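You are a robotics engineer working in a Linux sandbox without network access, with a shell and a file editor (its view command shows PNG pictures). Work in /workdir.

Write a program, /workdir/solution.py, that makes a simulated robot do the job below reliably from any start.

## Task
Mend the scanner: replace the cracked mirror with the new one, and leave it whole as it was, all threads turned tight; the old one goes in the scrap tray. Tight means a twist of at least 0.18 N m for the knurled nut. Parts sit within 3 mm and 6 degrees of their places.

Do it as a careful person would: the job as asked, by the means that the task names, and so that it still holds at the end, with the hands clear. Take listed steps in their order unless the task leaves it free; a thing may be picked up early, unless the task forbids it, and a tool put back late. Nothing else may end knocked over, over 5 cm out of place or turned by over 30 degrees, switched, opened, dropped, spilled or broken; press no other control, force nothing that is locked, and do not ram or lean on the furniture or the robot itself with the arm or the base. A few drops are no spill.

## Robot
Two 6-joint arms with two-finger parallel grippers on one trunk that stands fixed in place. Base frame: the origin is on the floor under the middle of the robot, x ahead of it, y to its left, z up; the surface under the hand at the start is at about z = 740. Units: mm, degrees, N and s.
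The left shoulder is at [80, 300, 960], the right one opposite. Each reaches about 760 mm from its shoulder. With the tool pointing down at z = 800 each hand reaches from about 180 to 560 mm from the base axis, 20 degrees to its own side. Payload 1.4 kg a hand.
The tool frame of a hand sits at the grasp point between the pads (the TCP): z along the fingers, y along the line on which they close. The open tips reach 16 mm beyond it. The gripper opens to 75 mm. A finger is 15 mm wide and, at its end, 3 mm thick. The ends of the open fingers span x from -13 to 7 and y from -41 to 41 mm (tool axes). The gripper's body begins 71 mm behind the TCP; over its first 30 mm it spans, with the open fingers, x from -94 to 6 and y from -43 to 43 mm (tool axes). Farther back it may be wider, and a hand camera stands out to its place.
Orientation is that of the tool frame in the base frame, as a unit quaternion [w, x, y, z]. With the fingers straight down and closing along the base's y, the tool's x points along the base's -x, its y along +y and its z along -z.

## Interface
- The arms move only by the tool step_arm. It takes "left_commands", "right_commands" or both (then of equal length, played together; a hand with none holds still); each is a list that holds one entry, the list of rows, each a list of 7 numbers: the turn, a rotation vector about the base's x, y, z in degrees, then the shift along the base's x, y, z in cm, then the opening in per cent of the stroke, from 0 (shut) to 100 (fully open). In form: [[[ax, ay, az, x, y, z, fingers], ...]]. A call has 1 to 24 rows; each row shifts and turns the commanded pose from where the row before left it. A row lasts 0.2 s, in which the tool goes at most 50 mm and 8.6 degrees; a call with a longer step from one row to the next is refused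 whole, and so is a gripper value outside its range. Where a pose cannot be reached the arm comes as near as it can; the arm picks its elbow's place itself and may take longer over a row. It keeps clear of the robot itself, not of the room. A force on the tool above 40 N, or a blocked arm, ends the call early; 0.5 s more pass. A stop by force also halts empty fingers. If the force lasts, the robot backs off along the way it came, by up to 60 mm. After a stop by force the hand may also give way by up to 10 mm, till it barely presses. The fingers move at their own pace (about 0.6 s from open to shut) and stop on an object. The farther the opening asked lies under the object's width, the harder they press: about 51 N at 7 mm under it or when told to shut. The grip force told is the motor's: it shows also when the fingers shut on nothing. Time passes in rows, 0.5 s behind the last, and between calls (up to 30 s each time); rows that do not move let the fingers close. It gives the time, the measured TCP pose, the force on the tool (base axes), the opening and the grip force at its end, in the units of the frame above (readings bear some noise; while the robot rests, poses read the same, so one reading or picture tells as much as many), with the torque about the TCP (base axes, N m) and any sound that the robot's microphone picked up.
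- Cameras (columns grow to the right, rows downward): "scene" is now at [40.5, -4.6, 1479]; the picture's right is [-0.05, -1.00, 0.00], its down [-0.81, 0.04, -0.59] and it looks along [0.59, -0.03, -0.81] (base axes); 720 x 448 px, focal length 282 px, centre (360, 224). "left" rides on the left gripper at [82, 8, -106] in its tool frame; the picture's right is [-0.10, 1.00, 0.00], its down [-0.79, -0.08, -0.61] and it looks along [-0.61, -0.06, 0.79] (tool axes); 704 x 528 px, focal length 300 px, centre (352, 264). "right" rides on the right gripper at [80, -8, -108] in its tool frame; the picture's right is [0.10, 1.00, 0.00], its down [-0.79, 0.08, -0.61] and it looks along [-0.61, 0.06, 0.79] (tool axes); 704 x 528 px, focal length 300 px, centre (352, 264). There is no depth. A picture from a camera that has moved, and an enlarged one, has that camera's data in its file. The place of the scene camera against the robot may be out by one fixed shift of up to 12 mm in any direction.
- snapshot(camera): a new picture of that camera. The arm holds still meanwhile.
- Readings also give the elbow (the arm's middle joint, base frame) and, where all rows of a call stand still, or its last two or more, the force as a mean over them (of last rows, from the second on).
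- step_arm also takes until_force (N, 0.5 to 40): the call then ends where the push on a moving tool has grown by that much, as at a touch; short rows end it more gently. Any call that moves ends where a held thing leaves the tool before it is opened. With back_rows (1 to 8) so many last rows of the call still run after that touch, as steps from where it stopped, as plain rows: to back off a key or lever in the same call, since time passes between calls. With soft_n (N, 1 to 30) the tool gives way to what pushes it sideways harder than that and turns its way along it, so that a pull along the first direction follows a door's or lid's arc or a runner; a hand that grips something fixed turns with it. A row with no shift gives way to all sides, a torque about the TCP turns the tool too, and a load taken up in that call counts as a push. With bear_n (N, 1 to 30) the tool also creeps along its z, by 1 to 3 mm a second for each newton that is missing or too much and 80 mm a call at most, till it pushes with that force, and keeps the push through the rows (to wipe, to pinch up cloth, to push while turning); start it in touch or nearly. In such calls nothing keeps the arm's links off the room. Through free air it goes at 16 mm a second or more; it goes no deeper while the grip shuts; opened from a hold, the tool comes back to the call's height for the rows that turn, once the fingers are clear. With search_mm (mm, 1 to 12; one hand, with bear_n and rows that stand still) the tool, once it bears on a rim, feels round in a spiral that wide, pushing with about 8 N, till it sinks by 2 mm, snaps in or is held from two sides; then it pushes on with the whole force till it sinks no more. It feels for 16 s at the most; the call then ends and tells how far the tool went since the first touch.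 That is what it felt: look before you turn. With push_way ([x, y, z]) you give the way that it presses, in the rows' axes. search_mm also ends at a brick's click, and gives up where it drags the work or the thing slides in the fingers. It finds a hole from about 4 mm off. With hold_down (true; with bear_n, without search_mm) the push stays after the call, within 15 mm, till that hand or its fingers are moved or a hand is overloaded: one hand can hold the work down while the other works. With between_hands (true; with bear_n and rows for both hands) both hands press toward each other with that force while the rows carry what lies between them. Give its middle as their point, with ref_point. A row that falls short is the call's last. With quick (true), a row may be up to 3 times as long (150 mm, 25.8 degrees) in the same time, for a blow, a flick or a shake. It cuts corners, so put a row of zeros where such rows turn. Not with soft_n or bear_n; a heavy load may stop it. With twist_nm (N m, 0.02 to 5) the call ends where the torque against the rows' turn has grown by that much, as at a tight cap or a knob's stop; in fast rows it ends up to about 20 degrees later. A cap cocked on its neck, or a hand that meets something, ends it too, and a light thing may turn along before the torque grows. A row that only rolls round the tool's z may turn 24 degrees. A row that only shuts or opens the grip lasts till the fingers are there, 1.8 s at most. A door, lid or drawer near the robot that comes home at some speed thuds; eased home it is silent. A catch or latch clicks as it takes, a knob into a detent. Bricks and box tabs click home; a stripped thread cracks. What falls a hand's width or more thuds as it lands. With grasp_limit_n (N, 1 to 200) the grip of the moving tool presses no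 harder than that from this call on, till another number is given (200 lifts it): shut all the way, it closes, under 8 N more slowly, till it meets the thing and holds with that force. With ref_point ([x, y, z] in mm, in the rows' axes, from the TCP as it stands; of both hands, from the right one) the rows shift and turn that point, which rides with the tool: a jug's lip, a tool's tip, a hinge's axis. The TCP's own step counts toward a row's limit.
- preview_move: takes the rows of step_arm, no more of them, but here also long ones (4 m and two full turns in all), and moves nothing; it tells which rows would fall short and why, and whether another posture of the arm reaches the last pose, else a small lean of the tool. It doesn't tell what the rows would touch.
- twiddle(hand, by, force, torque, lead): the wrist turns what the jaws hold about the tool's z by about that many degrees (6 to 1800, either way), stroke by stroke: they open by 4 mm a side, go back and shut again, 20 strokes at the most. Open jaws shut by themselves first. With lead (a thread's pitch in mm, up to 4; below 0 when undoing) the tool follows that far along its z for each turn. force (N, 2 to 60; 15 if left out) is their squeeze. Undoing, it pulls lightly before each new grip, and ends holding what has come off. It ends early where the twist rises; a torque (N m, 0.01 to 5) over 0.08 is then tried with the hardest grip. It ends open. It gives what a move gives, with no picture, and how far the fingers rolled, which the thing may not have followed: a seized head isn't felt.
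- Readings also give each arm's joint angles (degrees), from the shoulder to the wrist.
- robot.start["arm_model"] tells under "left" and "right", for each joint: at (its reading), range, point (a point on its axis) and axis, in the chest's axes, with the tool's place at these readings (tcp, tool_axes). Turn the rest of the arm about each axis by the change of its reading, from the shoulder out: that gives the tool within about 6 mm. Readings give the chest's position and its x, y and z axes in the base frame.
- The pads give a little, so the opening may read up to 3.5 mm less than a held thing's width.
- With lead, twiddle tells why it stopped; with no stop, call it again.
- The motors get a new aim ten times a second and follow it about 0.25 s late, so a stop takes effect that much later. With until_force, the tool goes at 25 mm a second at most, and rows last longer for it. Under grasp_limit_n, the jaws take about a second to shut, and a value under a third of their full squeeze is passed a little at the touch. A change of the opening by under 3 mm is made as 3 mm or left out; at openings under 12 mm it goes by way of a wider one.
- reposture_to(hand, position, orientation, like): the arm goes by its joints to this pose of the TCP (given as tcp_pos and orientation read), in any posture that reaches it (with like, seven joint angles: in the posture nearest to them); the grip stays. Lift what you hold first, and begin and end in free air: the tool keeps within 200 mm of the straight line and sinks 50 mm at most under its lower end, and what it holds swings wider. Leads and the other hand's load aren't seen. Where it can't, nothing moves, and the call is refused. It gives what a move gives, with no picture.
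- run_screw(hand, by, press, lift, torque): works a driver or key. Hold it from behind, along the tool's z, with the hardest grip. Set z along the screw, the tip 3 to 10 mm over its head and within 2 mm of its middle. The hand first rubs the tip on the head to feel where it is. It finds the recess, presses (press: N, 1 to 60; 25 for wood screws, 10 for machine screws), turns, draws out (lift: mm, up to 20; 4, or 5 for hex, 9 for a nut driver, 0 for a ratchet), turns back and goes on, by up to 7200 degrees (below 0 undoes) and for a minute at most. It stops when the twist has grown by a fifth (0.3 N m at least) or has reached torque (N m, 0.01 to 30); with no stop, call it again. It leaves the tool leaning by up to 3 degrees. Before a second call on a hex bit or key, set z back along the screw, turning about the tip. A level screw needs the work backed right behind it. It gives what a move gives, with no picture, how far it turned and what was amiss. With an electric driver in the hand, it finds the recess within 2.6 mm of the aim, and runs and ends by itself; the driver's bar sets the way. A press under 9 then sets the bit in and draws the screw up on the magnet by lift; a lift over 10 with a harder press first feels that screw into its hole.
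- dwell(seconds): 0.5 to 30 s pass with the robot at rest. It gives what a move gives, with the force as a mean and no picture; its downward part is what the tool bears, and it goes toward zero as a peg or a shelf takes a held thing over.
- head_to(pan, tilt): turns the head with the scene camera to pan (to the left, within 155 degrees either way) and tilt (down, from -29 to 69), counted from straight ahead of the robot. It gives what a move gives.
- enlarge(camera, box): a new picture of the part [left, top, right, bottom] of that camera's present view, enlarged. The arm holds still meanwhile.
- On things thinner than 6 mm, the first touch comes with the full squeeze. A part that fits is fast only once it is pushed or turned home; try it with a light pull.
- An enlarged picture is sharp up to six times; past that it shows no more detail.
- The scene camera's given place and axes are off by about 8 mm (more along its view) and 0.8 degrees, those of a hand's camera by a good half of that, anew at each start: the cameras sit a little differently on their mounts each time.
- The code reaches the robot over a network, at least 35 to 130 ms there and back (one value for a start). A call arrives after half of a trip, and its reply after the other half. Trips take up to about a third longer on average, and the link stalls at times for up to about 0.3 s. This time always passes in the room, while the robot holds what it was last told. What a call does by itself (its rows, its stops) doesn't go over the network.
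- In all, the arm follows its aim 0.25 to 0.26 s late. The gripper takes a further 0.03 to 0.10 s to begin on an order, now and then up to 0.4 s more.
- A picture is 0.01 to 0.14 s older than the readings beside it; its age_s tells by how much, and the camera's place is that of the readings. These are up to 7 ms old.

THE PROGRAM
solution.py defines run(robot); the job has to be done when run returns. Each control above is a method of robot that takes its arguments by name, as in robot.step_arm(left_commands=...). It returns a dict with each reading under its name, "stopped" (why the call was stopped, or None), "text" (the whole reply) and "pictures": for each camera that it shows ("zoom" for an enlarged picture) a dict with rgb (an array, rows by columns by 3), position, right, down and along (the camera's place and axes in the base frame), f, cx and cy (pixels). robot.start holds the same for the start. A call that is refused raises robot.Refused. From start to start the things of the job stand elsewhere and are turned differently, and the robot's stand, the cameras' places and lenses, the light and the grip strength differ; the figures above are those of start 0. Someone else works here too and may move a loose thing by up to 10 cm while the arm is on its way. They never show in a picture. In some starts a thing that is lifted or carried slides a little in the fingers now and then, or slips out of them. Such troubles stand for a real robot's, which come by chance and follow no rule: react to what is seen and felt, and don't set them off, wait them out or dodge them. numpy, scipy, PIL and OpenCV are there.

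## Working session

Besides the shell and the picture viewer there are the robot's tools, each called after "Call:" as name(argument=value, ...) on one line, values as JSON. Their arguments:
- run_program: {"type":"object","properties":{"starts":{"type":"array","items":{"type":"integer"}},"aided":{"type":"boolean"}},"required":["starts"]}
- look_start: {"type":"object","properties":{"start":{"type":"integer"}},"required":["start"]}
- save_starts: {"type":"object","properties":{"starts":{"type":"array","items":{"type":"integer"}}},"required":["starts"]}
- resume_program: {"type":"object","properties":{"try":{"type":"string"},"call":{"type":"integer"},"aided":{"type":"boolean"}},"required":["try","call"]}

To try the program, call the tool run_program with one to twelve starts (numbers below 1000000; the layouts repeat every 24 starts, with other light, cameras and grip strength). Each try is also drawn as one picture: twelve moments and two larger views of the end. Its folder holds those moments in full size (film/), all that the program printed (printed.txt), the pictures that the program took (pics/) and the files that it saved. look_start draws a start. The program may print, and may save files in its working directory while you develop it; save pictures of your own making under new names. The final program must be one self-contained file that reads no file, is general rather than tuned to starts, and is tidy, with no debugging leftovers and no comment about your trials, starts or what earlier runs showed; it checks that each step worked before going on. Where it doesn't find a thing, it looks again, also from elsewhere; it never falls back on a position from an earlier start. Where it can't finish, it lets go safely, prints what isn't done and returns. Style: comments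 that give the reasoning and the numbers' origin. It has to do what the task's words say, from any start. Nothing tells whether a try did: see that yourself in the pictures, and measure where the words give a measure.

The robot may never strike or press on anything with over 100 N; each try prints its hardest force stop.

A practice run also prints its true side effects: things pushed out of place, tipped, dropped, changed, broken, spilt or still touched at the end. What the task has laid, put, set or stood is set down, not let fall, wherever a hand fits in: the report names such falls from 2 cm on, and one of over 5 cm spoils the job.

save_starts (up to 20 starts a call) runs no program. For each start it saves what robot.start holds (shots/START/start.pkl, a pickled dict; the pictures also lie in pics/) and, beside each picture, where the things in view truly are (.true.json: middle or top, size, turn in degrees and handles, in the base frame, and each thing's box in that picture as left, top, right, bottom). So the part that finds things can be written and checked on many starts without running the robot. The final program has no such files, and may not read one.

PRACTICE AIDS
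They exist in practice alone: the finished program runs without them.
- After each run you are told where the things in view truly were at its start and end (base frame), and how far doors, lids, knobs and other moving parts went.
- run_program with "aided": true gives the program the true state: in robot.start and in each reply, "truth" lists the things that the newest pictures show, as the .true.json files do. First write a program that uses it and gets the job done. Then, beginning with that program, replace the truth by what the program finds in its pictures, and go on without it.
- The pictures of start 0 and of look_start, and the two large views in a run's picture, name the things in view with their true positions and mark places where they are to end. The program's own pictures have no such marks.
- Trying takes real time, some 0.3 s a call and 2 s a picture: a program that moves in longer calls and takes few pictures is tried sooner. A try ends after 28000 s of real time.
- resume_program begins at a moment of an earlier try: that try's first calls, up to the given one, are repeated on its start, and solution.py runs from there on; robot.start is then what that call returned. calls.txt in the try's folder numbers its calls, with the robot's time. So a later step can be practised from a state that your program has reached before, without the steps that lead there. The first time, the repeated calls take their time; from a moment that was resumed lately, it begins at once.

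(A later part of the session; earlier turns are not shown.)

View /workdir/runs/045_start146/film.png

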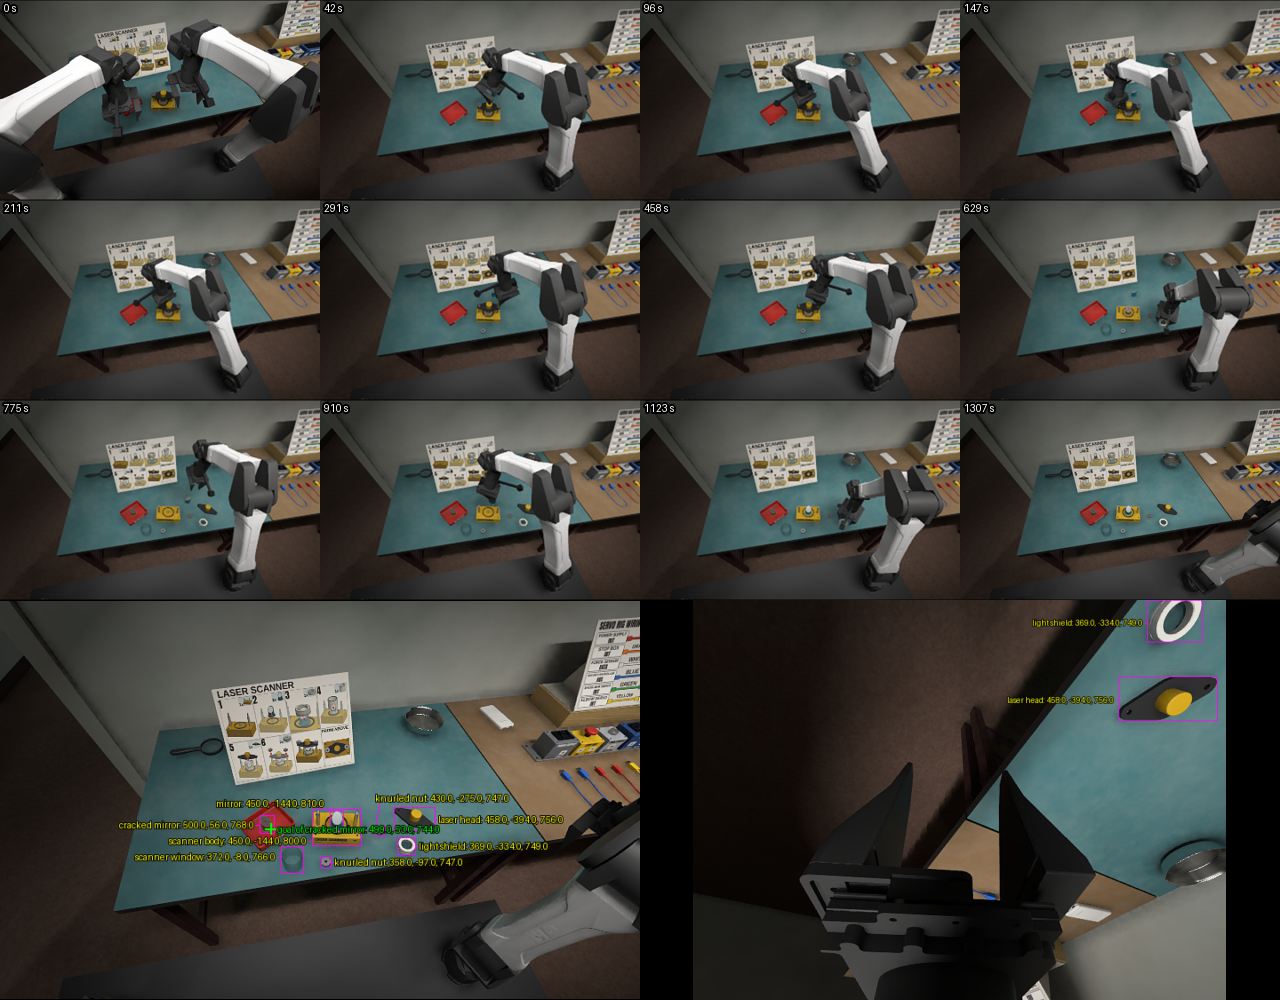

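```bash
cd /workdir && cat dev/trace.py; cat src/60_bench.py
```

```text
# ======== DEV TRACE (not part of the final program)
import pickle, time, base64, zlib, io, traceback
np.set_printoptions(precision=1, suppress=True, linewidth=220)
LOG=[]; OUT=open('trace.txt','w'); JOB=[None]; LAST={}
def tr(*a): print(*a,file=OUT,flush=True)
_ti=Trouble.__init__
def _tinit(s,*a): _ti(s,*a); tr('!!! TROUBLE',*a)
Trouble.__init__=_tinit
class Proxy:
    def __init__(s,robot,start=None,n=0):
        s._r=robot; s.start=start or robot.start; s.n=n; s.Refused=robot.Refused; s.t=0; s.truth={}
    def __getattr__(s,name):
        f=getattr(s._r,name)
        def g(**kw):
            s.n+=1; r=f(**kw); s.t=r.get('t',s.t)
            if r.get('truth'): s.truth=r['truth']
            x=' | '.join(l for l in r['text'].split('\n') if not l.startswith(('left_','right_','t:','chest','head pan','stopped','truth')) and l.strip() and 'joints allow' not in l and 'stops so far' not in l) if name=='step_arm' else ''
            if r.get('stopped') or x: tr('      ! call',s.n,'t',s.t,(r.get('stopped') or '')[:110],'|',x[:260])
            return r
        return g
class _P(pickle.Pickler):
    def persistent_id(s,o):
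        if isinstance(o,Proxy): return 'robot'
        if isinstance(o,type) and globals().get(o.__name__) is o and o.__module__==Proxy.__module__: return 'cls:'+o.__name__
        return None
def checkpoint(job,k,tag=None):
    r=job.robot; st={k:v for k,v in r.start.items() if k!='pictures'}
    st['pictures']={c:dict(p,rgb=np.zeros_like(p['rgb'])) for c,p in r.start['pictures'].items()}
    b=io.BytesIO(); _P(b,2).dump((k,job))
    open(f'state_{tag or k}.pkl','wb').write(zlib.compress(pickle.dumps((r.n,st,b.getvalue())),9))
def restore(robot,blob):
    n,st,b=pickle.loads(zlib.decompress(base64.b64decode(blob))); r=Proxy(robot,st,n)
    class U(pickle.Unpickler):
        def persistent_load(s,i): return r if i=='robot' else globals()[i[4:]]
    k,old=U(io.BytesIO(b)).load(); new=_Job(r)
    new.survey.__dict__.update(old.survey.__dict__); m={}
    for a,o in zip(new.arms,old.arms): a.__dict__.update({x:v for x,v in o.__dict__.items() if x!='survey'}); m[id(o)]=a
    al=lambda j:j.nuts+[j.head,j.window,j.shield,j.old,j.new,j.tray]
    for p,o in zip(al(new),al(old)):
        if hasattr(o,'lie') and o.tipped: p.lay_at(o.lie)
        p.on,p.T,p.seat,p.astray=m.get(id(o.on),o.on),o.T,o.seat,o.astray; m[id(o)]=p
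    new.parts=[m[id(o)] for o in old.parts]; new.busy=m[id(old.busy)]; new.map,new.strangers=old.map,old.strangers
    return k,new
_pi=Picture.__init__
def _init(self,d): _pi(self,d); self.raw=np.asarray(d['rgb'])
Picture.__init__=_init
_search=search; COUNT=[0]
def search(picture,edges_at,expected,spread,reach,*a,**k):
    t0=time.process_time(); f=_search(picture,edges_at,expected,spread,reach,*a,**k); COUNT[0]+=1
    tr('      fit#%d reach %d n %d share %.2f'%(COUNT[0],reach,f.count,f.share),gap(np.eye(4),inv(expected)@f.T),'%.1fs'%(time.process_time()-t0))
    im=np.ascontiguousarray(picture.raw[...,::-1]); pts,n,c=edges_at(f.T)
    if len(pts):
        uv=picture.project(pts); off,st=picture.edges(uv,n,c,3)
        for u,g in zip(uv,(abs(off)<1.5)&(st>2.5)): cv2.circle(im,tuple(np.round(u*16).astype(int)),16,(0,255,0) if g else (0,0,255),-1,cv2.LINE_AA,4)
    cv2.imwrite('fit_%04d.jpg'%COUNT[0],im,[cv2.IMWRITE_JPEG_QUALITY,80])
    return f
def brief(x):
    if isinstance(x,Part): return x.name
    if isinstance(x,Arm): return x.side
    if isinstance(x,np.ndarray) and x.shape==(4,4): return '[%.1f %.1f %.1f y%.1f t%.1f]'%(*x[:3,3],yaw_of(x),tilt_of(x))
    if isinstance(x,(tuple,list)): return '('+' '.join(brief(v) for v in x[:6])+')'
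    if isinstance(x,float): return '%.1f'%x
    return str(x)[:20]
DEPTH=[0]
def traced(cls,name,after=None):
    f=getattr(cls,name)
    def g(self,*a,**k):
        r=JOB[0].robot; pad=' '*DEPTH[0]
        if not after: tr(pad+'>',name,*map(brief,a),'call',r.n,'t',r.t)
        DEPTH[0]+=1
        try: out=f(self,*a,**k)
        finally: DEPTH[0]-=1
        if after or out is not None: tr(pad+'<',name,*map(brief,a),k or '','=',brief(out),after(self,*a) if after else '')
        return out
    setattr(cls,name,g)
def _arm(a,*_):
    j=JOB[0]; p=j.load(a); s='F%s Tz %.2f w %.1f'%(a.force,a.torque[2],a.width)
    if p: s+=' part-in-body %s'%(gap(p.seat,inv(j.survey.body())@j.place(p)))
    return s
def _true(j,name):
    return [(np.round(t['centre']).tolist(),t['yaw'],t.get('tilt')) for t in j.robot.truth if t['name'].endswith(name.split()[-1]) and 'centre' in t]
for n in 'employ pick set_down insert lift release unscrew screw reach_nut plan discover recover park tighten check_seat hunt uncover rescue'.split(): traced(Job,n)
traced(Job,'sight_body',lambda j,*a:j.survey.x[:3]); traced(Job,'sight',lambda j,a,p,*_:brief(p.T)+str(_true(j,p.name)))
traced(Job,'sight_held',lambda j,a,p:_arm(a)); traced(Job,'sight_seated',lambda *a:''); traced(Job,'swing',lambda j,a,*_:_arm(a)); traced(Arm,'sink',_arm); traced(Arm,'feel_in',_arm); traced(Arm,'grip',_arm)
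_ex=Job.examine; _vw=Job.view; VIEWS=[]
def view(self,arm,part,T,rim):
    out=_vw(self,arm,part,T,rim); p=out[0]
    VIEWS.append(dict(name=part.name,truth=[t for t in self.robot.truth if t['name'].endswith(part.name.split()[-1])],rgb=p.raw,f=p.f,centre=p.centre,camera=arm.camera,tool=arm.tool,width=arm.width,body=self.survey.body(),others=[(q.name,self.place(q)) for q in self.besides(part)]))
    del VIEWS[:-3]; return out
def examine(self,part,p,reach,*a):
    out=_ex(self,part,p,reach,*a); LAST['ex']=LAST.get('ex',0)+1
    if reach<20: pickle.dump((p,reach,VIEWS),open('ex_%d.pkl'%LAST['ex'],'wb'))
    tr('   examine#%d'%LAST['ex'],p,reach,*['%s %d %.2f;'%(brief(T),c,s) for c,s,T in out[:2]],_true(self,part.name))
    if LAST['ex']>MAXEX: print('too many looks'); raise SystemExit
    return out
Job.view,Job.examine=view,examine; MAXEX=40
traced(Arm,'calibrate',lambda a:gap(a.nominal,a.mount))
_steps=Job.steps; FIRST=[0]; STOP=99
def steps(self):
    def wrap_step(k,name,action):
        def g(*a):
            if k>=STOP: raise SystemExit
            if k>LAST.get('k',FIRST[0]): checkpoint(self,k); LAST['k']=k
            tr('=== step',k,name,'call',self.robot.n,'t',self.robot.t); action(*a)
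            if a: tr('TRUTH',_true(self,a[0].name),_true(self,'body'))
        return g
    return [(s[0],wrap_step(k,s[0],s[1]),*s[2:]) for k,s in enumerate(_steps(self))][FIRST[0]:]
Job.steps=steps
_run=run; _Job=Job
def run(robot):
    global Job
    global STOP
    if 'STATES' in globals():
        FIRST[0],job=restore(robot,STATES[min(STATES,key=lambda k:norm(np.array(k)-robot.start['right_tcp_pos']-np.array(robot.start['left_tcp_pos'])))]); JOB[0]=job
        if AHEAD: STOP=FIRST[0]+AHEAD
        if job.load(job.busy): job.recover()
    else: job=_Job(Proxy(robot))
    JOB[0]=job
    class Same(_Job):
        def __new__(c,r): return job
    import types
    try: types.FunctionType(_run.__code__,dict(globals(),Job=lambda r:job))(job.robot)
    except SystemExit: print('stopped at step',STOP)
    except Exception: tr(traceback.format_exc()); print(traceback.format_exc()[-600:])
    print('calls',job.robot.n,'t',job.robot.t)


# ---------------------------------------------------------------- the things, and keeping track of them

class Part:
    """A loose thing. T is its pose in the frame of what it is on: "table" (the world), "scanner"
    or an arm. It is held 'pinch' above its foot, where it is 'width' across; on its way into its
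    seat it meets the first guide 'guide' above it. 'turns' are the yaws at which it looks alike.
    'rests' are the other ways in which it can lie (tilt, spin); it is then held 'waist' up its axis."""

    def __init__(self, name, model, blocks, turns=YAWS, width=0, pinch=0, seat=(0, 0, 0), guide=0, rests=(), waist=0):
        self.name, self.seat, self.guide, self.rests, self.waist = name, pose(seat), guide, [(0, 0), *rests], waist
        self.on, self.T = "scanner", self.seat
        self.astray = False   # it has fallen, or wasn't found where it belongs
        self.standing = model, blocks, turns, width, pinch
        self.lay(0, 0)

    def lay(self, tilt, spin):
        """A part that has fallen over is dealt with as an upright thing of another shape: spun about
        its axis and tipped about y, with the place where it is held over the origin."""
        self.model, self.blocks, self.turns, self.width, self.pinch = self.standing
        self.points, self.lie, self.tipped = np.vstack([solid.points for solid in self.model]), np.eye(4), tilt > 0
        if self.tipped:
            # On its back, the laser head offers only the rim of its plate.
            waist, self.width = (4, 59.4) if self.model is HEAD and tilt == 180 else (self.waist, self.width)
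            lie = pose(R=rot([0, tilt, 0]) @ rot([0, 0, spin])) @ pose((0, 0, -waist))
            self.pinch = -apply(lie, self.points)[:, 2].min()
            self.lie, self.turns = raised(lie, self.pinch), self.turns if tilt == 180 else (0,)
            self.model = [Solid(apply(self.lie, solid.points), solid.colour, solid.traced) for solid in self.model]
            self.points = apply(self.lie, self.points)
        self.height, self.radius = self.points[:, 2].max(), norm(self.points[:, :2], axis=1).max()
        if self.tipped:
            self.blocks = [block(self.height, self.radius)]

    def lay_at(self, T):
        """Take it as lying on the table with its standing shape at T."""
        tilt, yaw, spin = tilt_of(T), *np.degrees(np.arctan2([T[1, 2], T[2, 1]], [T[0, 2], -T[2, 0]]))
        if not 7 < tilt < 160:
            tilt, yaw, spin = 180 * (tilt > 90), yaw_of(T), 0
        self.lay(tilt, spin)
        self.on, self.T = "table", upright(*(T @ inv(self.lie))[:3, 3], yaw)

    def surroundings(self, rim):
        r = self.radius + rim
        return box((-r, r), (-r, r), (-3, self.height + 3))

    def yaws_to_search(self):
        """Yaws that turn its outline by a few millimetres each, up to where it looks alike again."""
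        return range(0, 360 // len(self.turns), 20 if self.radius < 30 else 10)

    def yaw_spread(self, degrees):
        """How far a fit may turn it. A picture can't tell a round part's yaw, so that is kept as reckoned."""
        return degrees if len(self.turns) <= 2 else 0.05

    def grip(self, T, yaw, lean):
        """The tool pose that holds it at T, with the fingertips 2 mm above its foot at least."""
        G = pinching(apply(T, (0, 0, self.pinch)), yaw_of(T) + yaw, lean)
        return raised(G, max(0, T[2, 3] + 2 - apply(G, FINGER)[:, 2].min()))

    def clear_of(self, G, share=1.0):
        """A grip drawn back clear of it: straight up, or along the fingers, which a tipped part may overhang."""
        return G @ pose((0, 0, -60 * share)) if self.tipped else raised(G, (self.height - self.pinch + 22) * share)


BODY_BLOCKS = ([block(0, hx=67.5, hy=42.5), block(4.7, 32.6), block(18, 4)]
               + [block(top, r, x) for top, r in ((52, 5), (74, 3)) for x in (-POST, POST)])
# The share of an outline that a picture must bear out; clutter bears out up to half of one by chance.
# Less will do to confirm a part where it is expected, as the knurl and the clear window show only two thirds.
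FOUND, CONFIRMED = 0.62, 0.52


class Bench:
    """What is known of the table, and the ways of looking at it."""

    def __init__(self, robot):
        self.robot, self.survey = robot, Survey()
        self.arms = [Arm(robot, side, self.survey) for side in ("right", "left")]
        self.busy = self.arms[0]   # the arm that is over the table; the other waits aside
        # Grips lie low enough for the pads' ends and high enough for the fingers to clear the scanner.
        # The rests follow from the shapes. Window and shield are alike at both ends.
        self.nuts = [Part("nut", NUT, [block(15, 13.4)], width=26.6, pinch=12, seat=(x, 0, 60), guide=14,
                          rests=[(180, 0), (90, 0), (36, 0)], waist=9.8) for x in (POST, -POST)]
        plate = [block(8, 29.7), block(8, 21, hx=26), block(8, 11.7, hx=POST)]
        self.head = Part("laser head", HEAD, plate + [block(32, 16)], turns=(0, 180), width=32, pinch=20,
                         seat=(0, 0, 52), guide=22, rests=[(180, 0), (122, 80), (122, 100)], waist=25)
        self.window = Part("window", WINDOW, [block(52, 28)], width=56, pinch=36, guide=18, rests=[(90, 0)], waist=26)
        self.shield = Part("light shield", SHIELD, [block(18, 23.5)], width=47, pinch=16, guide=48,
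                           rests=[(90, 0)], waist=9)
        self.old, self.new = (Part(name, MIRROR, [block(3, 19.5), block(48, 15)], turns=(0,), width=30, pinch=16,
                                   guide=18, rests=[(138, 90)] + [(98, spin) for spin in range(0, 360, 45)], waist=19)
                              for name in ("cracked mirror", "new mirror"))
        walls = [block(30, 1.5, x, hy=54) for x in (-64, 64)] + [block(30, 1.5, y=y, hx=64) for y in (-54, 54)]
        self.tray = Part("scrap tray", TRAY, walls, turns=(0, 180))
        self.parts = []    # those that have been found
        self.strangers, self.map = np.zeros((0, 7)), None

    def place(self, part):
        if part.on == "table":
            return part.T
        return (self.survey.body() if part.on == "scanner" else part.on.tool) @ part.T

    def load(self, arm):
        return next((part for part in self.parts if part.on is arm), None)

    def holds(self, arm, part):
        """The pads give, so the opening reads a millimetre or two under the width of what they hold."""
        return abs(arm.width - part.width + 1) < 3

    def besides(self, part):
        """The other parts, as far as it is known where they are."""
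        return [other for other in self.parts if other is not part and not other.astray]

    def blocks(self, without=None, floor=TABLE):
        """All obstacles but one part, the table first."""
        standing = [part for part in self.besides(without) if part.on not in self.arms]
        return np.vstack([block(floor, 5000), self.strangers, blocks_at(BODY_BLOCKS, self.survey.body())]
                         + [blocks_at(part.blocks, self.place(part)) for part in standing])

    def scenery(self, arm, parts, body=True):
        """The solids that may hide a thing from that arm's camera, with their poses in its frame."""
        things = [(TRAY_WALLS if part is self.tray else part.model, self.place(part)) for part in parts]
        things += [(hand_solids(arm.width, 1.5), arm.tool)] + [(BODY, self.survey.body())] * body
        to_camera = inv(arm.camera)
        return [(solid, to_camera @ T) for model, T in things for solid in model]

    # ---- moving about

    def hang(self, arm):
        """How far the fingers or their load reach below the tool. A tipped load is turned on the
        way, and a part that is astray may lie on top of the scanner."""
        part = self.load(arm)
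        if part is None:
            return 18.0 + 15 * any(other.astray for other in self.parts)
< truncated lines 260-293 >
...and the table over to that arm. On its first turn it finds its camera's mount and then
        the errors of its joints, by looking at the scanner from several sides."""
        if self.busy is not arm:
            self.stand_aside(self.busy)
        self.busy = arm
        if arm.views < 3:
            arm.opening = 75
            for _ in self.viewpoints(arm, apply(self.survey.body(), (0, 0, 14)), (0, 45, 85, 20, -45, -85, -20)):
                if (arm.calibrated or arm.calibrate()) and self.sight_body(arm, arm.views == 0):
                    arm.views += 1
        if arm.views < 3:
            raise Trouble(f"the {arm.side} hand doesn't see the scanner")

    # ---- looking

    def overview(self):
        """Find the scanner, the tray and the new mirror by their colours in the head's picture."""
        for arm in self.arms:
            self.stand_aside(arm)
        self.parts = self.nuts + [self.head, self.window, self.shield, self.old]
        for pan in (-10, -35, 15):
            self.robot.head_to(pan=pan, tilt=53)
            told = Picture(self.robot.snapshot(camera="scene")["pictures"]["scene"]).told
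            picture = enlarged(self.robot, "scene", apply(inv(told), box((250, 760), (-680, 420), (TABLE,))))
            seen = self.spot_body(TableMap(picture, told), told)
            if seen is not None:
                break
        else:
            raise Trouble("the scanner is nowhere to be seen")
        self.survey.x[:3] = [*seen[:2, 3], yaw_of(seen)]
        self.chart(TableMap(picture, told), [(self.stack(), seen)])
        self.employ(max(self.arms, key=self.fitness))
        # The hand has now measured the scanner too, which puts the head's picture right.
        self.map = TableMap(picture, self.survey.body() @ inv(seen) @ told)
        self.chart(self.map, [(self.stack(), self.survey.body())])
        for part, hue, height in ((self.tray, "red", 10), (self.new, "blue", 15)):
            self.discover(part, hue, height)

    def stack(self):
        """Points of the whole scanner, in its own frame."""
        on_top = [apply(part.seat, part.points) for part in self.nuts + [self.head]]
        return np.vstack([solid.points for solid in BODY] + on_top)

    def chart(self, table, things):
        """Note as obstacles all that the map shows besides these things, the tray and the new mirror."""
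        known = [table.shadow(apply(T, points), 15) for points, T in things]
        for hue, part, height in (("red", self.tray, 10), ("blue", self.new, 15)):
            known += [table.shadow(part.surroundings(0) + [*xy, TABLE], 15) for xy in table.patches(hue, height)[:1]]
        self.strangers = table.strangers(np.any(known, 0))

    def spot_body(self, table, told):
        """The scanner's pose as the head's camera sees it: a yellow patch that has the body's outline."""
        for xy in table.patches("yellow", 45):
            guess = inv(told) @ upright(*xy, DECK)
            picture = enlarged(self.robot, "scene", apply(guess, box((-100, 100), (-100, 100), (-50, 90))))
            found = search(picture, self.body_outline(picture, []), guess, [10] * 3 + [1, 1, 10], 49,
                           range(0, 180, 10), (-15, 0, 15))
            if found.share > 0.5:
                return levelled(told @ found.T)
        return None

    def discover(self, part, hue, height):
        """Go and see the patches of a part's hue: those in the head's picture, then any that the
        hand's camera shows from round the scanner."""
        def confirmed(table):
            for xy in table.patches(hue, height):
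                part.on, part.T = "table", upright(*xy, TABLE)
                if self.find(self.busy, part, True):
                    self.parts.append(part)
                    return True
            return False

        if confirmed(self.map):
            return
        for offset in ((120, 0), (60, -180), (60, 200), (-80, 0)):
            for _ in self.viewpoints(self.busy, self.survey.body()[:3, 3] + [*offset, 0], (60, -60)):
                if confirmed(TableMap(self.busy.picture(), self.busy.camera)):
                    return
        raise Trouble(f"the {part.name} is nowhere to be seen")

    def fitness(self, arm):
        """The shorter of the strokes with which that arm can turn the two nuts."""
        return min(high - low for _, low, high in (self.sweep(arm, nut) for nut in self.nuts))

    def sweep(self, arm, nut):
        p = apply(self.survey.body() @ nut.seat, (0, 0, nut.pinch))
        return widest_sweep(arm, p, nut.width + PLAY, self.blocks(nut))

    def body_outline(self, picture, others):
        """From over the far nut the body is nearly out of view. The laser head then stands in for it,
        though it has a millimetre of play on the studs."""
        def edges_at(T):
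            def seated(but=None):
                return [(solid, T @ part.T) for part in self.besides(but) if part.on == "scanner"
                        for solid in part.model]

            edges = body_edges(picture, BODY, T, others + seated())
            if len(edges[0]) < 60 and self.head.on == "scanner":
                hiding = others + seated(self.head) + [(solid, T) for solid in BODY]
                more = visible_edges(picture, HEAD, T @ self.head.T, hiding)
                edges = [np.vstack(pair) for pair in zip(edges, more)]
            return edges

        return edges_at

    def fit_body(self, arm, lost=False):
        """The scanner's Fit in that arm's camera, or None. If it isn't where it was, search the whole view."""
        def attempt(T, zoom, *ranges):
            picture = arm.picture(apply(arm.mount @ T, box((-77, 77), (-52, 52), (-46, 20))) if zoom else None)
            others = self.scenery(arm, [part for part in self.parts if part.on is arm], False)
            return search(picture, self.body_outline(picture, others), T, *ranges)

        arm.rest()
        expected, near = inv(arm.camera) @ self.survey.body(), ([5] * 3 + [2] * 3, 8)
        found = Fit(expected) if lost else attempt(expected, True, *near)
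        if found.share < FOUND + 0.08 or found.count < 35:
            rough = attempt(expected, False, [20] * 3 + [5] * 3, 110, range(-40, 41, 10), (-15, 0, 15))
            found = attempt(rough.T, True, *near)
            # The corners look alike, so one of them seen alone isn't enough to take the scanner as moved.
            if min(rough.merit, found.merit) < 0.72:
                return None
        return found

    def sight_body(self, arm, lost=False):
        """Measure the scanner, and with it the arm, from where the hand is."""
        found = self.fit_body(arm, lost)
        if found is not None:
            self.survey.update(arm, arm.reading, found)
        return found is not None

    def view(self, arm, part, T, rim):
        """A picture of the surroundings of a part at T, and a function for its outline in it.
        A nut is enlarged less, or its knurl would break up that outline."""
        picture = arm.picture(apply(inv(arm.tool) @ T, part.surroundings(rim)), 200 if part in self.nuts else 130)
        others = self.scenery(arm, [], False) if part.on is arm else self.scenery(arm, self.besides(part))
        return picture, lambda T: visible_edges(picture, part.model, T, others)

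    def vacant(self, part, camera):
        """A test of poses in a camera's frame: not where a part stands that might be taken for this
        one, and not in the side of the scanner or the tray, whose lettering might be."""
        taken = [self.place(other)[:3, 3] for other in self.besides(part)
                 if other.name == part.name or other.on == "table" and self.tray not in (part, other)]
        walls = np.vstack([blocks_at(BODY_BLOCKS[:1], self.survey.body())]
                          + [blocks_at(other.blocks, other.T) for other in self.besides(part) if other is self.tray])

        def test(T):
            p = (camera @ T)[None, :3, 3]
            inside = (distances(p, walls)[0] < 0.4 * part.width) & (walls[:, 2] > p[0, 2] + 15)
            return not inside.any() and all(norm(p - q) > 22 for q in taken)

        return test

    def sight(self, arm, part, lost=False):
        """Measure a part that stands on the table, from where the hand is. Whoever moves it, moves
        it by 100 mm at most."""
        def attempt(reach, turns):
            tilt = 0.3 if not part.tipped and part.T[2, 3] < TABLE + 15 else 3
            spread = [4, 4, 2, tilt, tilt, part.yaw_spread(10)]
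            found = search(*self.view(arm, part, part.T, reach), inv(arm.camera) @ part.T, spread,
                           reach, turns, allowed=self.vacant(part, arm.camera))
            T = levelled(arm.camera @ found.T)
            expected = part.tipped or norm(gap(part.T, T)[:3]) < 5
            if found.share < (CONFIRMED if expected else FOUND) or found.count < 25:
                return False
            part.T = T
            return True

        if not lost and attempt(10, (0,)):
            return True
        return attempt(120, part.yaws_to_search()) and attempt(10, part.yaws_to_search())

    def examine(self, part, p, reach, lifts=(0,)):
        """Look round p from three sides for a part, however it lies. The best fit of each rest in each
        view is put to all views. Gives, the best first: a score of the points for and against, the
        share of the outline that two views bear out, and the pose of the part's standing shape."""
        part.lay(0, 0)
        views = [(*self.view(self.busy, part, pose(p), reach + 10), self.busy.camera)
                 for _ in islice(self.viewpoints(self.busy, p), 3)]
        guesses = []
        for rest, (picture, edges_at, camera) in product(part.rests, views * (len(views) > 1)):
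            part.lay(*rest)
            found = search(picture, edges_at, inv(camera) @ pose(p), [4, 4, 3, 4, 4, 10], reach,
                           part.yaws_to_search(), lifts, allowed=self.vacant(part, camera))
            fits = [fit(*view[:2], inv(view[2]) @ camera @ found.T, [2] * 6, (4, 3, 3)) for view in views]
            score = sum(one.count * (2 - 0.8 / one.share) for one in fits if one.count > 10)
            share = sorted(one.share * (one.count > 10) for one in fits)[-2]
            guesses.append((score, share, camera @ found.T @ part.lie))
        return sorted(guesses, key=lambda guess: -guess[0])

    def uncover(self, part, p, reach, lifts):
        """From afar a small part shows where it is but not how it lies, so each likely place gets a
        close look. A score of 50 there takes some 30 agreeing points in each view."""
        visited = []
        for _, share, T in self.examine(part, p, reach, lifts):
            part.lay_at(T)
            if share > 0.35 and len(visited) < 2 and all(norm(part.T[:3, 3] - q) > 20 for q in visited):
                visited.append(part.T[:3, 3])
                for score, share, T in self.examine(part, visited[-1], 15)[:1]:
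                    if score > 50 and share > 0.5:
                        part.lay_at(T)
                        return True
        return False

    def hunt(self, part):
        """Search for a part that has fallen, outward from where it was last known: at all heights on
        the scanner, and on the table in tiles that overlap."""
        last, part.astray = self.place(part)[:3, 3] * [1, 1, 0], True
        table = self.map.place(np.argwhere(self.map.room() > 20))
        areas = [(p, 120, (0,)) for p in last + grid((800, 200), (800, 200), (0, 1)) + [0, 0, TABLE]
                 if norm(table - p, axis=1).min() < 100]
        areas.append((self.survey.body()[:3, 3], 75, range(0, 85, 12)))
        for p, reach, lifts in sorted(areas, key=lambda area: norm((area[0] - last)[:2])):
            arm = min(self.arms, key=lambda arm: norm((p - arm.base)[:2]) - 200 * (arm is self.busy))
            if norm((p - arm.base)[:2]) < 750:
                with suppress(Trouble):   # a place that the hand can't get to mustn't end the search
                    self.employ(arm)
                    if self.uncover(part, p, reach, lifts):
                        break
        else:
            part.T = pose(last)
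            raise Lost(f"the {part.name} is nowhere to be seen")
        part.astray, T = False, inv(self.survey.body()) @ part.T
        if not part.tipped and norm((T - part.seat)[:2, 3]) < 4 and T[2, 3] > part.seat[2, 3] - 4:
            part.on, part.T = "scanner", upright(*part.seat[:2, 3], max(T[2, 3], part.seat[2, 3]), yaw_of(T))
        for other in self.besides(part):   # it may have pushed its neighbours
            if other.on == part.on == "table" and norm((other.T - part.T)[:2, 3]) < other.radius + part.radius + 20:
                self.find(self.busy, other)

    def find(self, arm, part, lost=False):
        """Look at a part on the table, or at the scanner for a part on it, from one side after another."""
        for _ in self.viewpoints(arm, apply(self.place(part), (0, 0, part.height / 2))):
            if self.sight(arm, part, lost) if part.on == "table" else self.sight_body(arm):
                return True
        return False

    def sight_seated(self, arm, part, spread, turns=(0,), lifts=(0,)):
        """The pose of a part on the scanner in the scanner's frame, or None. To be called right
        after sight_body, so that the errors of the arm cancel."""
        found = search(*self.view(arm, part, self.place(part), 8), inv(arm.camera) @ self.place(part),
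                       spread, 0, turns, lifts)
        seen = found.share > CONFIRMED and found.count > 20
        return inv(self.survey.body()) @ arm.camera @ found.T if seen else None

    def sight_held(self, arm, part):
        """Measure how a part sits between the pads. It can slide along them and tip about the line
        on which they close, but hardly otherwise. The fingers' opening already shows that it is
        there, so a poorer fit will do than elsewhere. Tells if it was seen."""
        if not self.holds(arm, part):
            raise Trouble(f"the {part.name} isn't in the fingers")
        up = part.T[:3, 2] * [1, 0, 1] / norm(part.T[:3, 2] * [1, 0, 1])
        pads = pose(PINCH, np.c_[np.cross([0, 1, 0], up), [0, 1, 0], up])
        inner = inv(pads) @ part.T
        picture, edges_at = self.view(arm, part, self.place(part), 10)

        def attempt(*ranges):
            spread = [2, 0.7, 2, 0.7, 1.5, part.yaw_spread(3)]
            return search(picture, lambda T: edges_at(T @ inner), inv(arm.mount) @ pads, spread, *ranges, axis=1)

        found, slid = attempt(2), attempt(12, range(-18, 19, 3))
        if slid.merit > found.merit + 0.05:
            found = slid
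        if found.share < CONFIRMED:
            slid = attempt(24, range(-60, 61, 4))
            found = slid if slid.merit > found.merit + 0.1 else found
        seen = found.share > CONFIRMED - 0.1
        if seen:
            part.T = arm.mount @ found.T @ inner
        return seen
```

View /workdir/runs/045_start134/film.png

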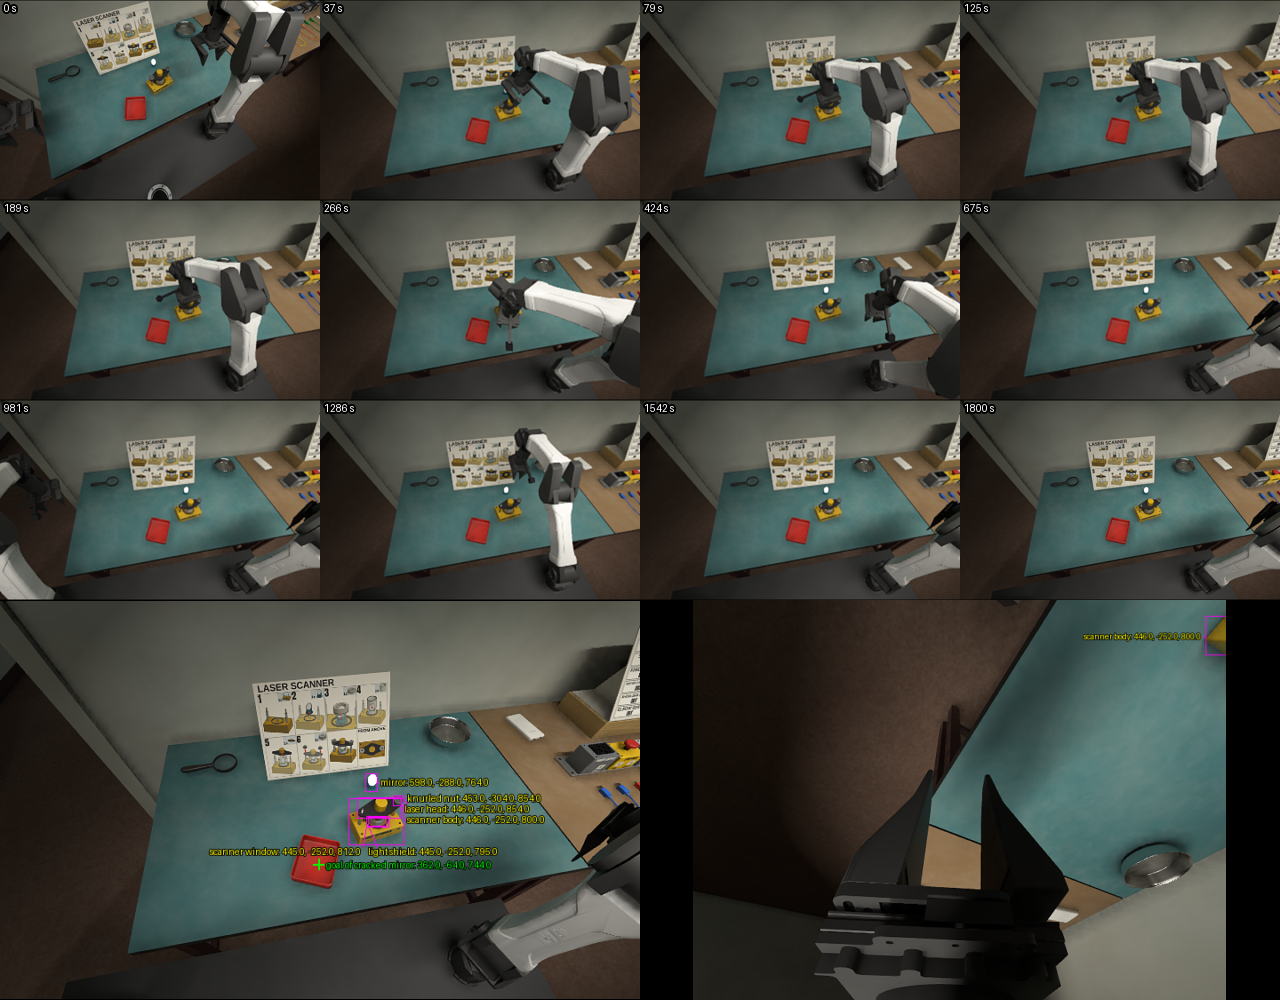

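```bash
cd /workdir && ls runs/045_start134; grep -n -i "left the tool" runs/045_start134/calls.txt | head; sed -n 1,3p runs/045_start134/calls.txt | cut -c1-300; awk 'NR>=112 && NR<=140' runs/045_start134/calls.txt | cut -c1-200; sed -n '/def hang/,/def employ/p' src/60_bench.py
```

```text
calls.txt
film
film.png
pics
printed.txt
solution.py
1 3.7 s step_arm
2 6.9 s step_arm
3 8.1 s head_to
112 235.8 s enlarge
113 236.8 s step_arm
114 237.8 s dwell
115 237.9 s enlarge
116 239.6 s step_arm
117 240.4 s step_arm
118 241.7 s step_arm
119 243.3 s step_arm
120 244.4 s dwell
121 244.4 s enlarge
122 246.3 s step_arm
123 247.4 s dwell
124 247.5 s enlarge
125 248.5 s step_arm
126 250.3 s step_arm
127 251.4 s dwell
128 252.8 s step_arm
129 253.6 s step_arm
130 254.4 s step_arm
131 256.3 s step_arm
132 257.4 s dwell
133 257.5 s enlarge
134 260.3 s step_arm
135 261.4 s dwell
136 261.4 s enlarge
137 265.7 s step_arm
138 266.7 s dwell
139 266.8 s enlarge
140 296.7 s step_arm
    def hang(self, arm):
        """How far the fingers or their load reach below the tool. A tipped load is turned on the
        way, and a part that is astray may lie on top of the scanner."""
        part = self.load(arm)
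        if part is None:
            return 18.0 + 15 * any(other.astray for other in self.parts)
        points = apply(self.place(part), part.points) - arm.tool[:3, 3]
        return max(18.0, norm(points, axis=1).max() if part.tipped else -points[:, 2].min())

    def go(self, arm, *poses, **options):
        if not arm.move(*poses, **options):
            raise Trouble(f"the {arm.side} hand was stopped: {arm.reply['stopped'] or 'out of reach'}")

    def travel(self, arm, goal):
        """Straight up, and across to over 'goal'."""
        poses = route(arm, goal, self.blocks(), self.hang(arm))
        if poses is None:
            raise Trouble(f"the {arm.side} hand finds no free way")
        if poses[0][2, 3] - arm.tool[2, 3] > 5:
            self.go(arm, poses[0], mm=20)
        self.go(arm, *poses[1:], over(goal, self.hang(arm)), mm=35, degrees=8)

    def stand_aside(self, arm):
        """Beside the trunk, where the arm hides nothing from the head and meets no other arm."""
        way = 65 * arm.sign
        self.travel(arm, tool_pose([*apply(upright(*arm.base, way), (260, 0, 0))[:2], 990], way, 0))

    def viewpoints(self, arm, p, turns=(0, 45, -45, 85, -85)):
        """Travel to poses that point the fingers at p from different sides, yielding at each."""
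        blocks = self.blocks()
        for turn in turns:
            for back, lean in product(range(130, 340, 30), (15, 25, 35, 45)):
                T = tool_pose(p, bearing(arm, p) + turn, lean) @ pose((0, 0, -back))
                if T[2, 3] > SAFE + self.hang(arm) and arm_room(arm, T) > 1 and hand_room(T, 75, blocks) > 3:
                    self.travel(arm, T)
                    yield
                    break

    def employ(self, arm):
```

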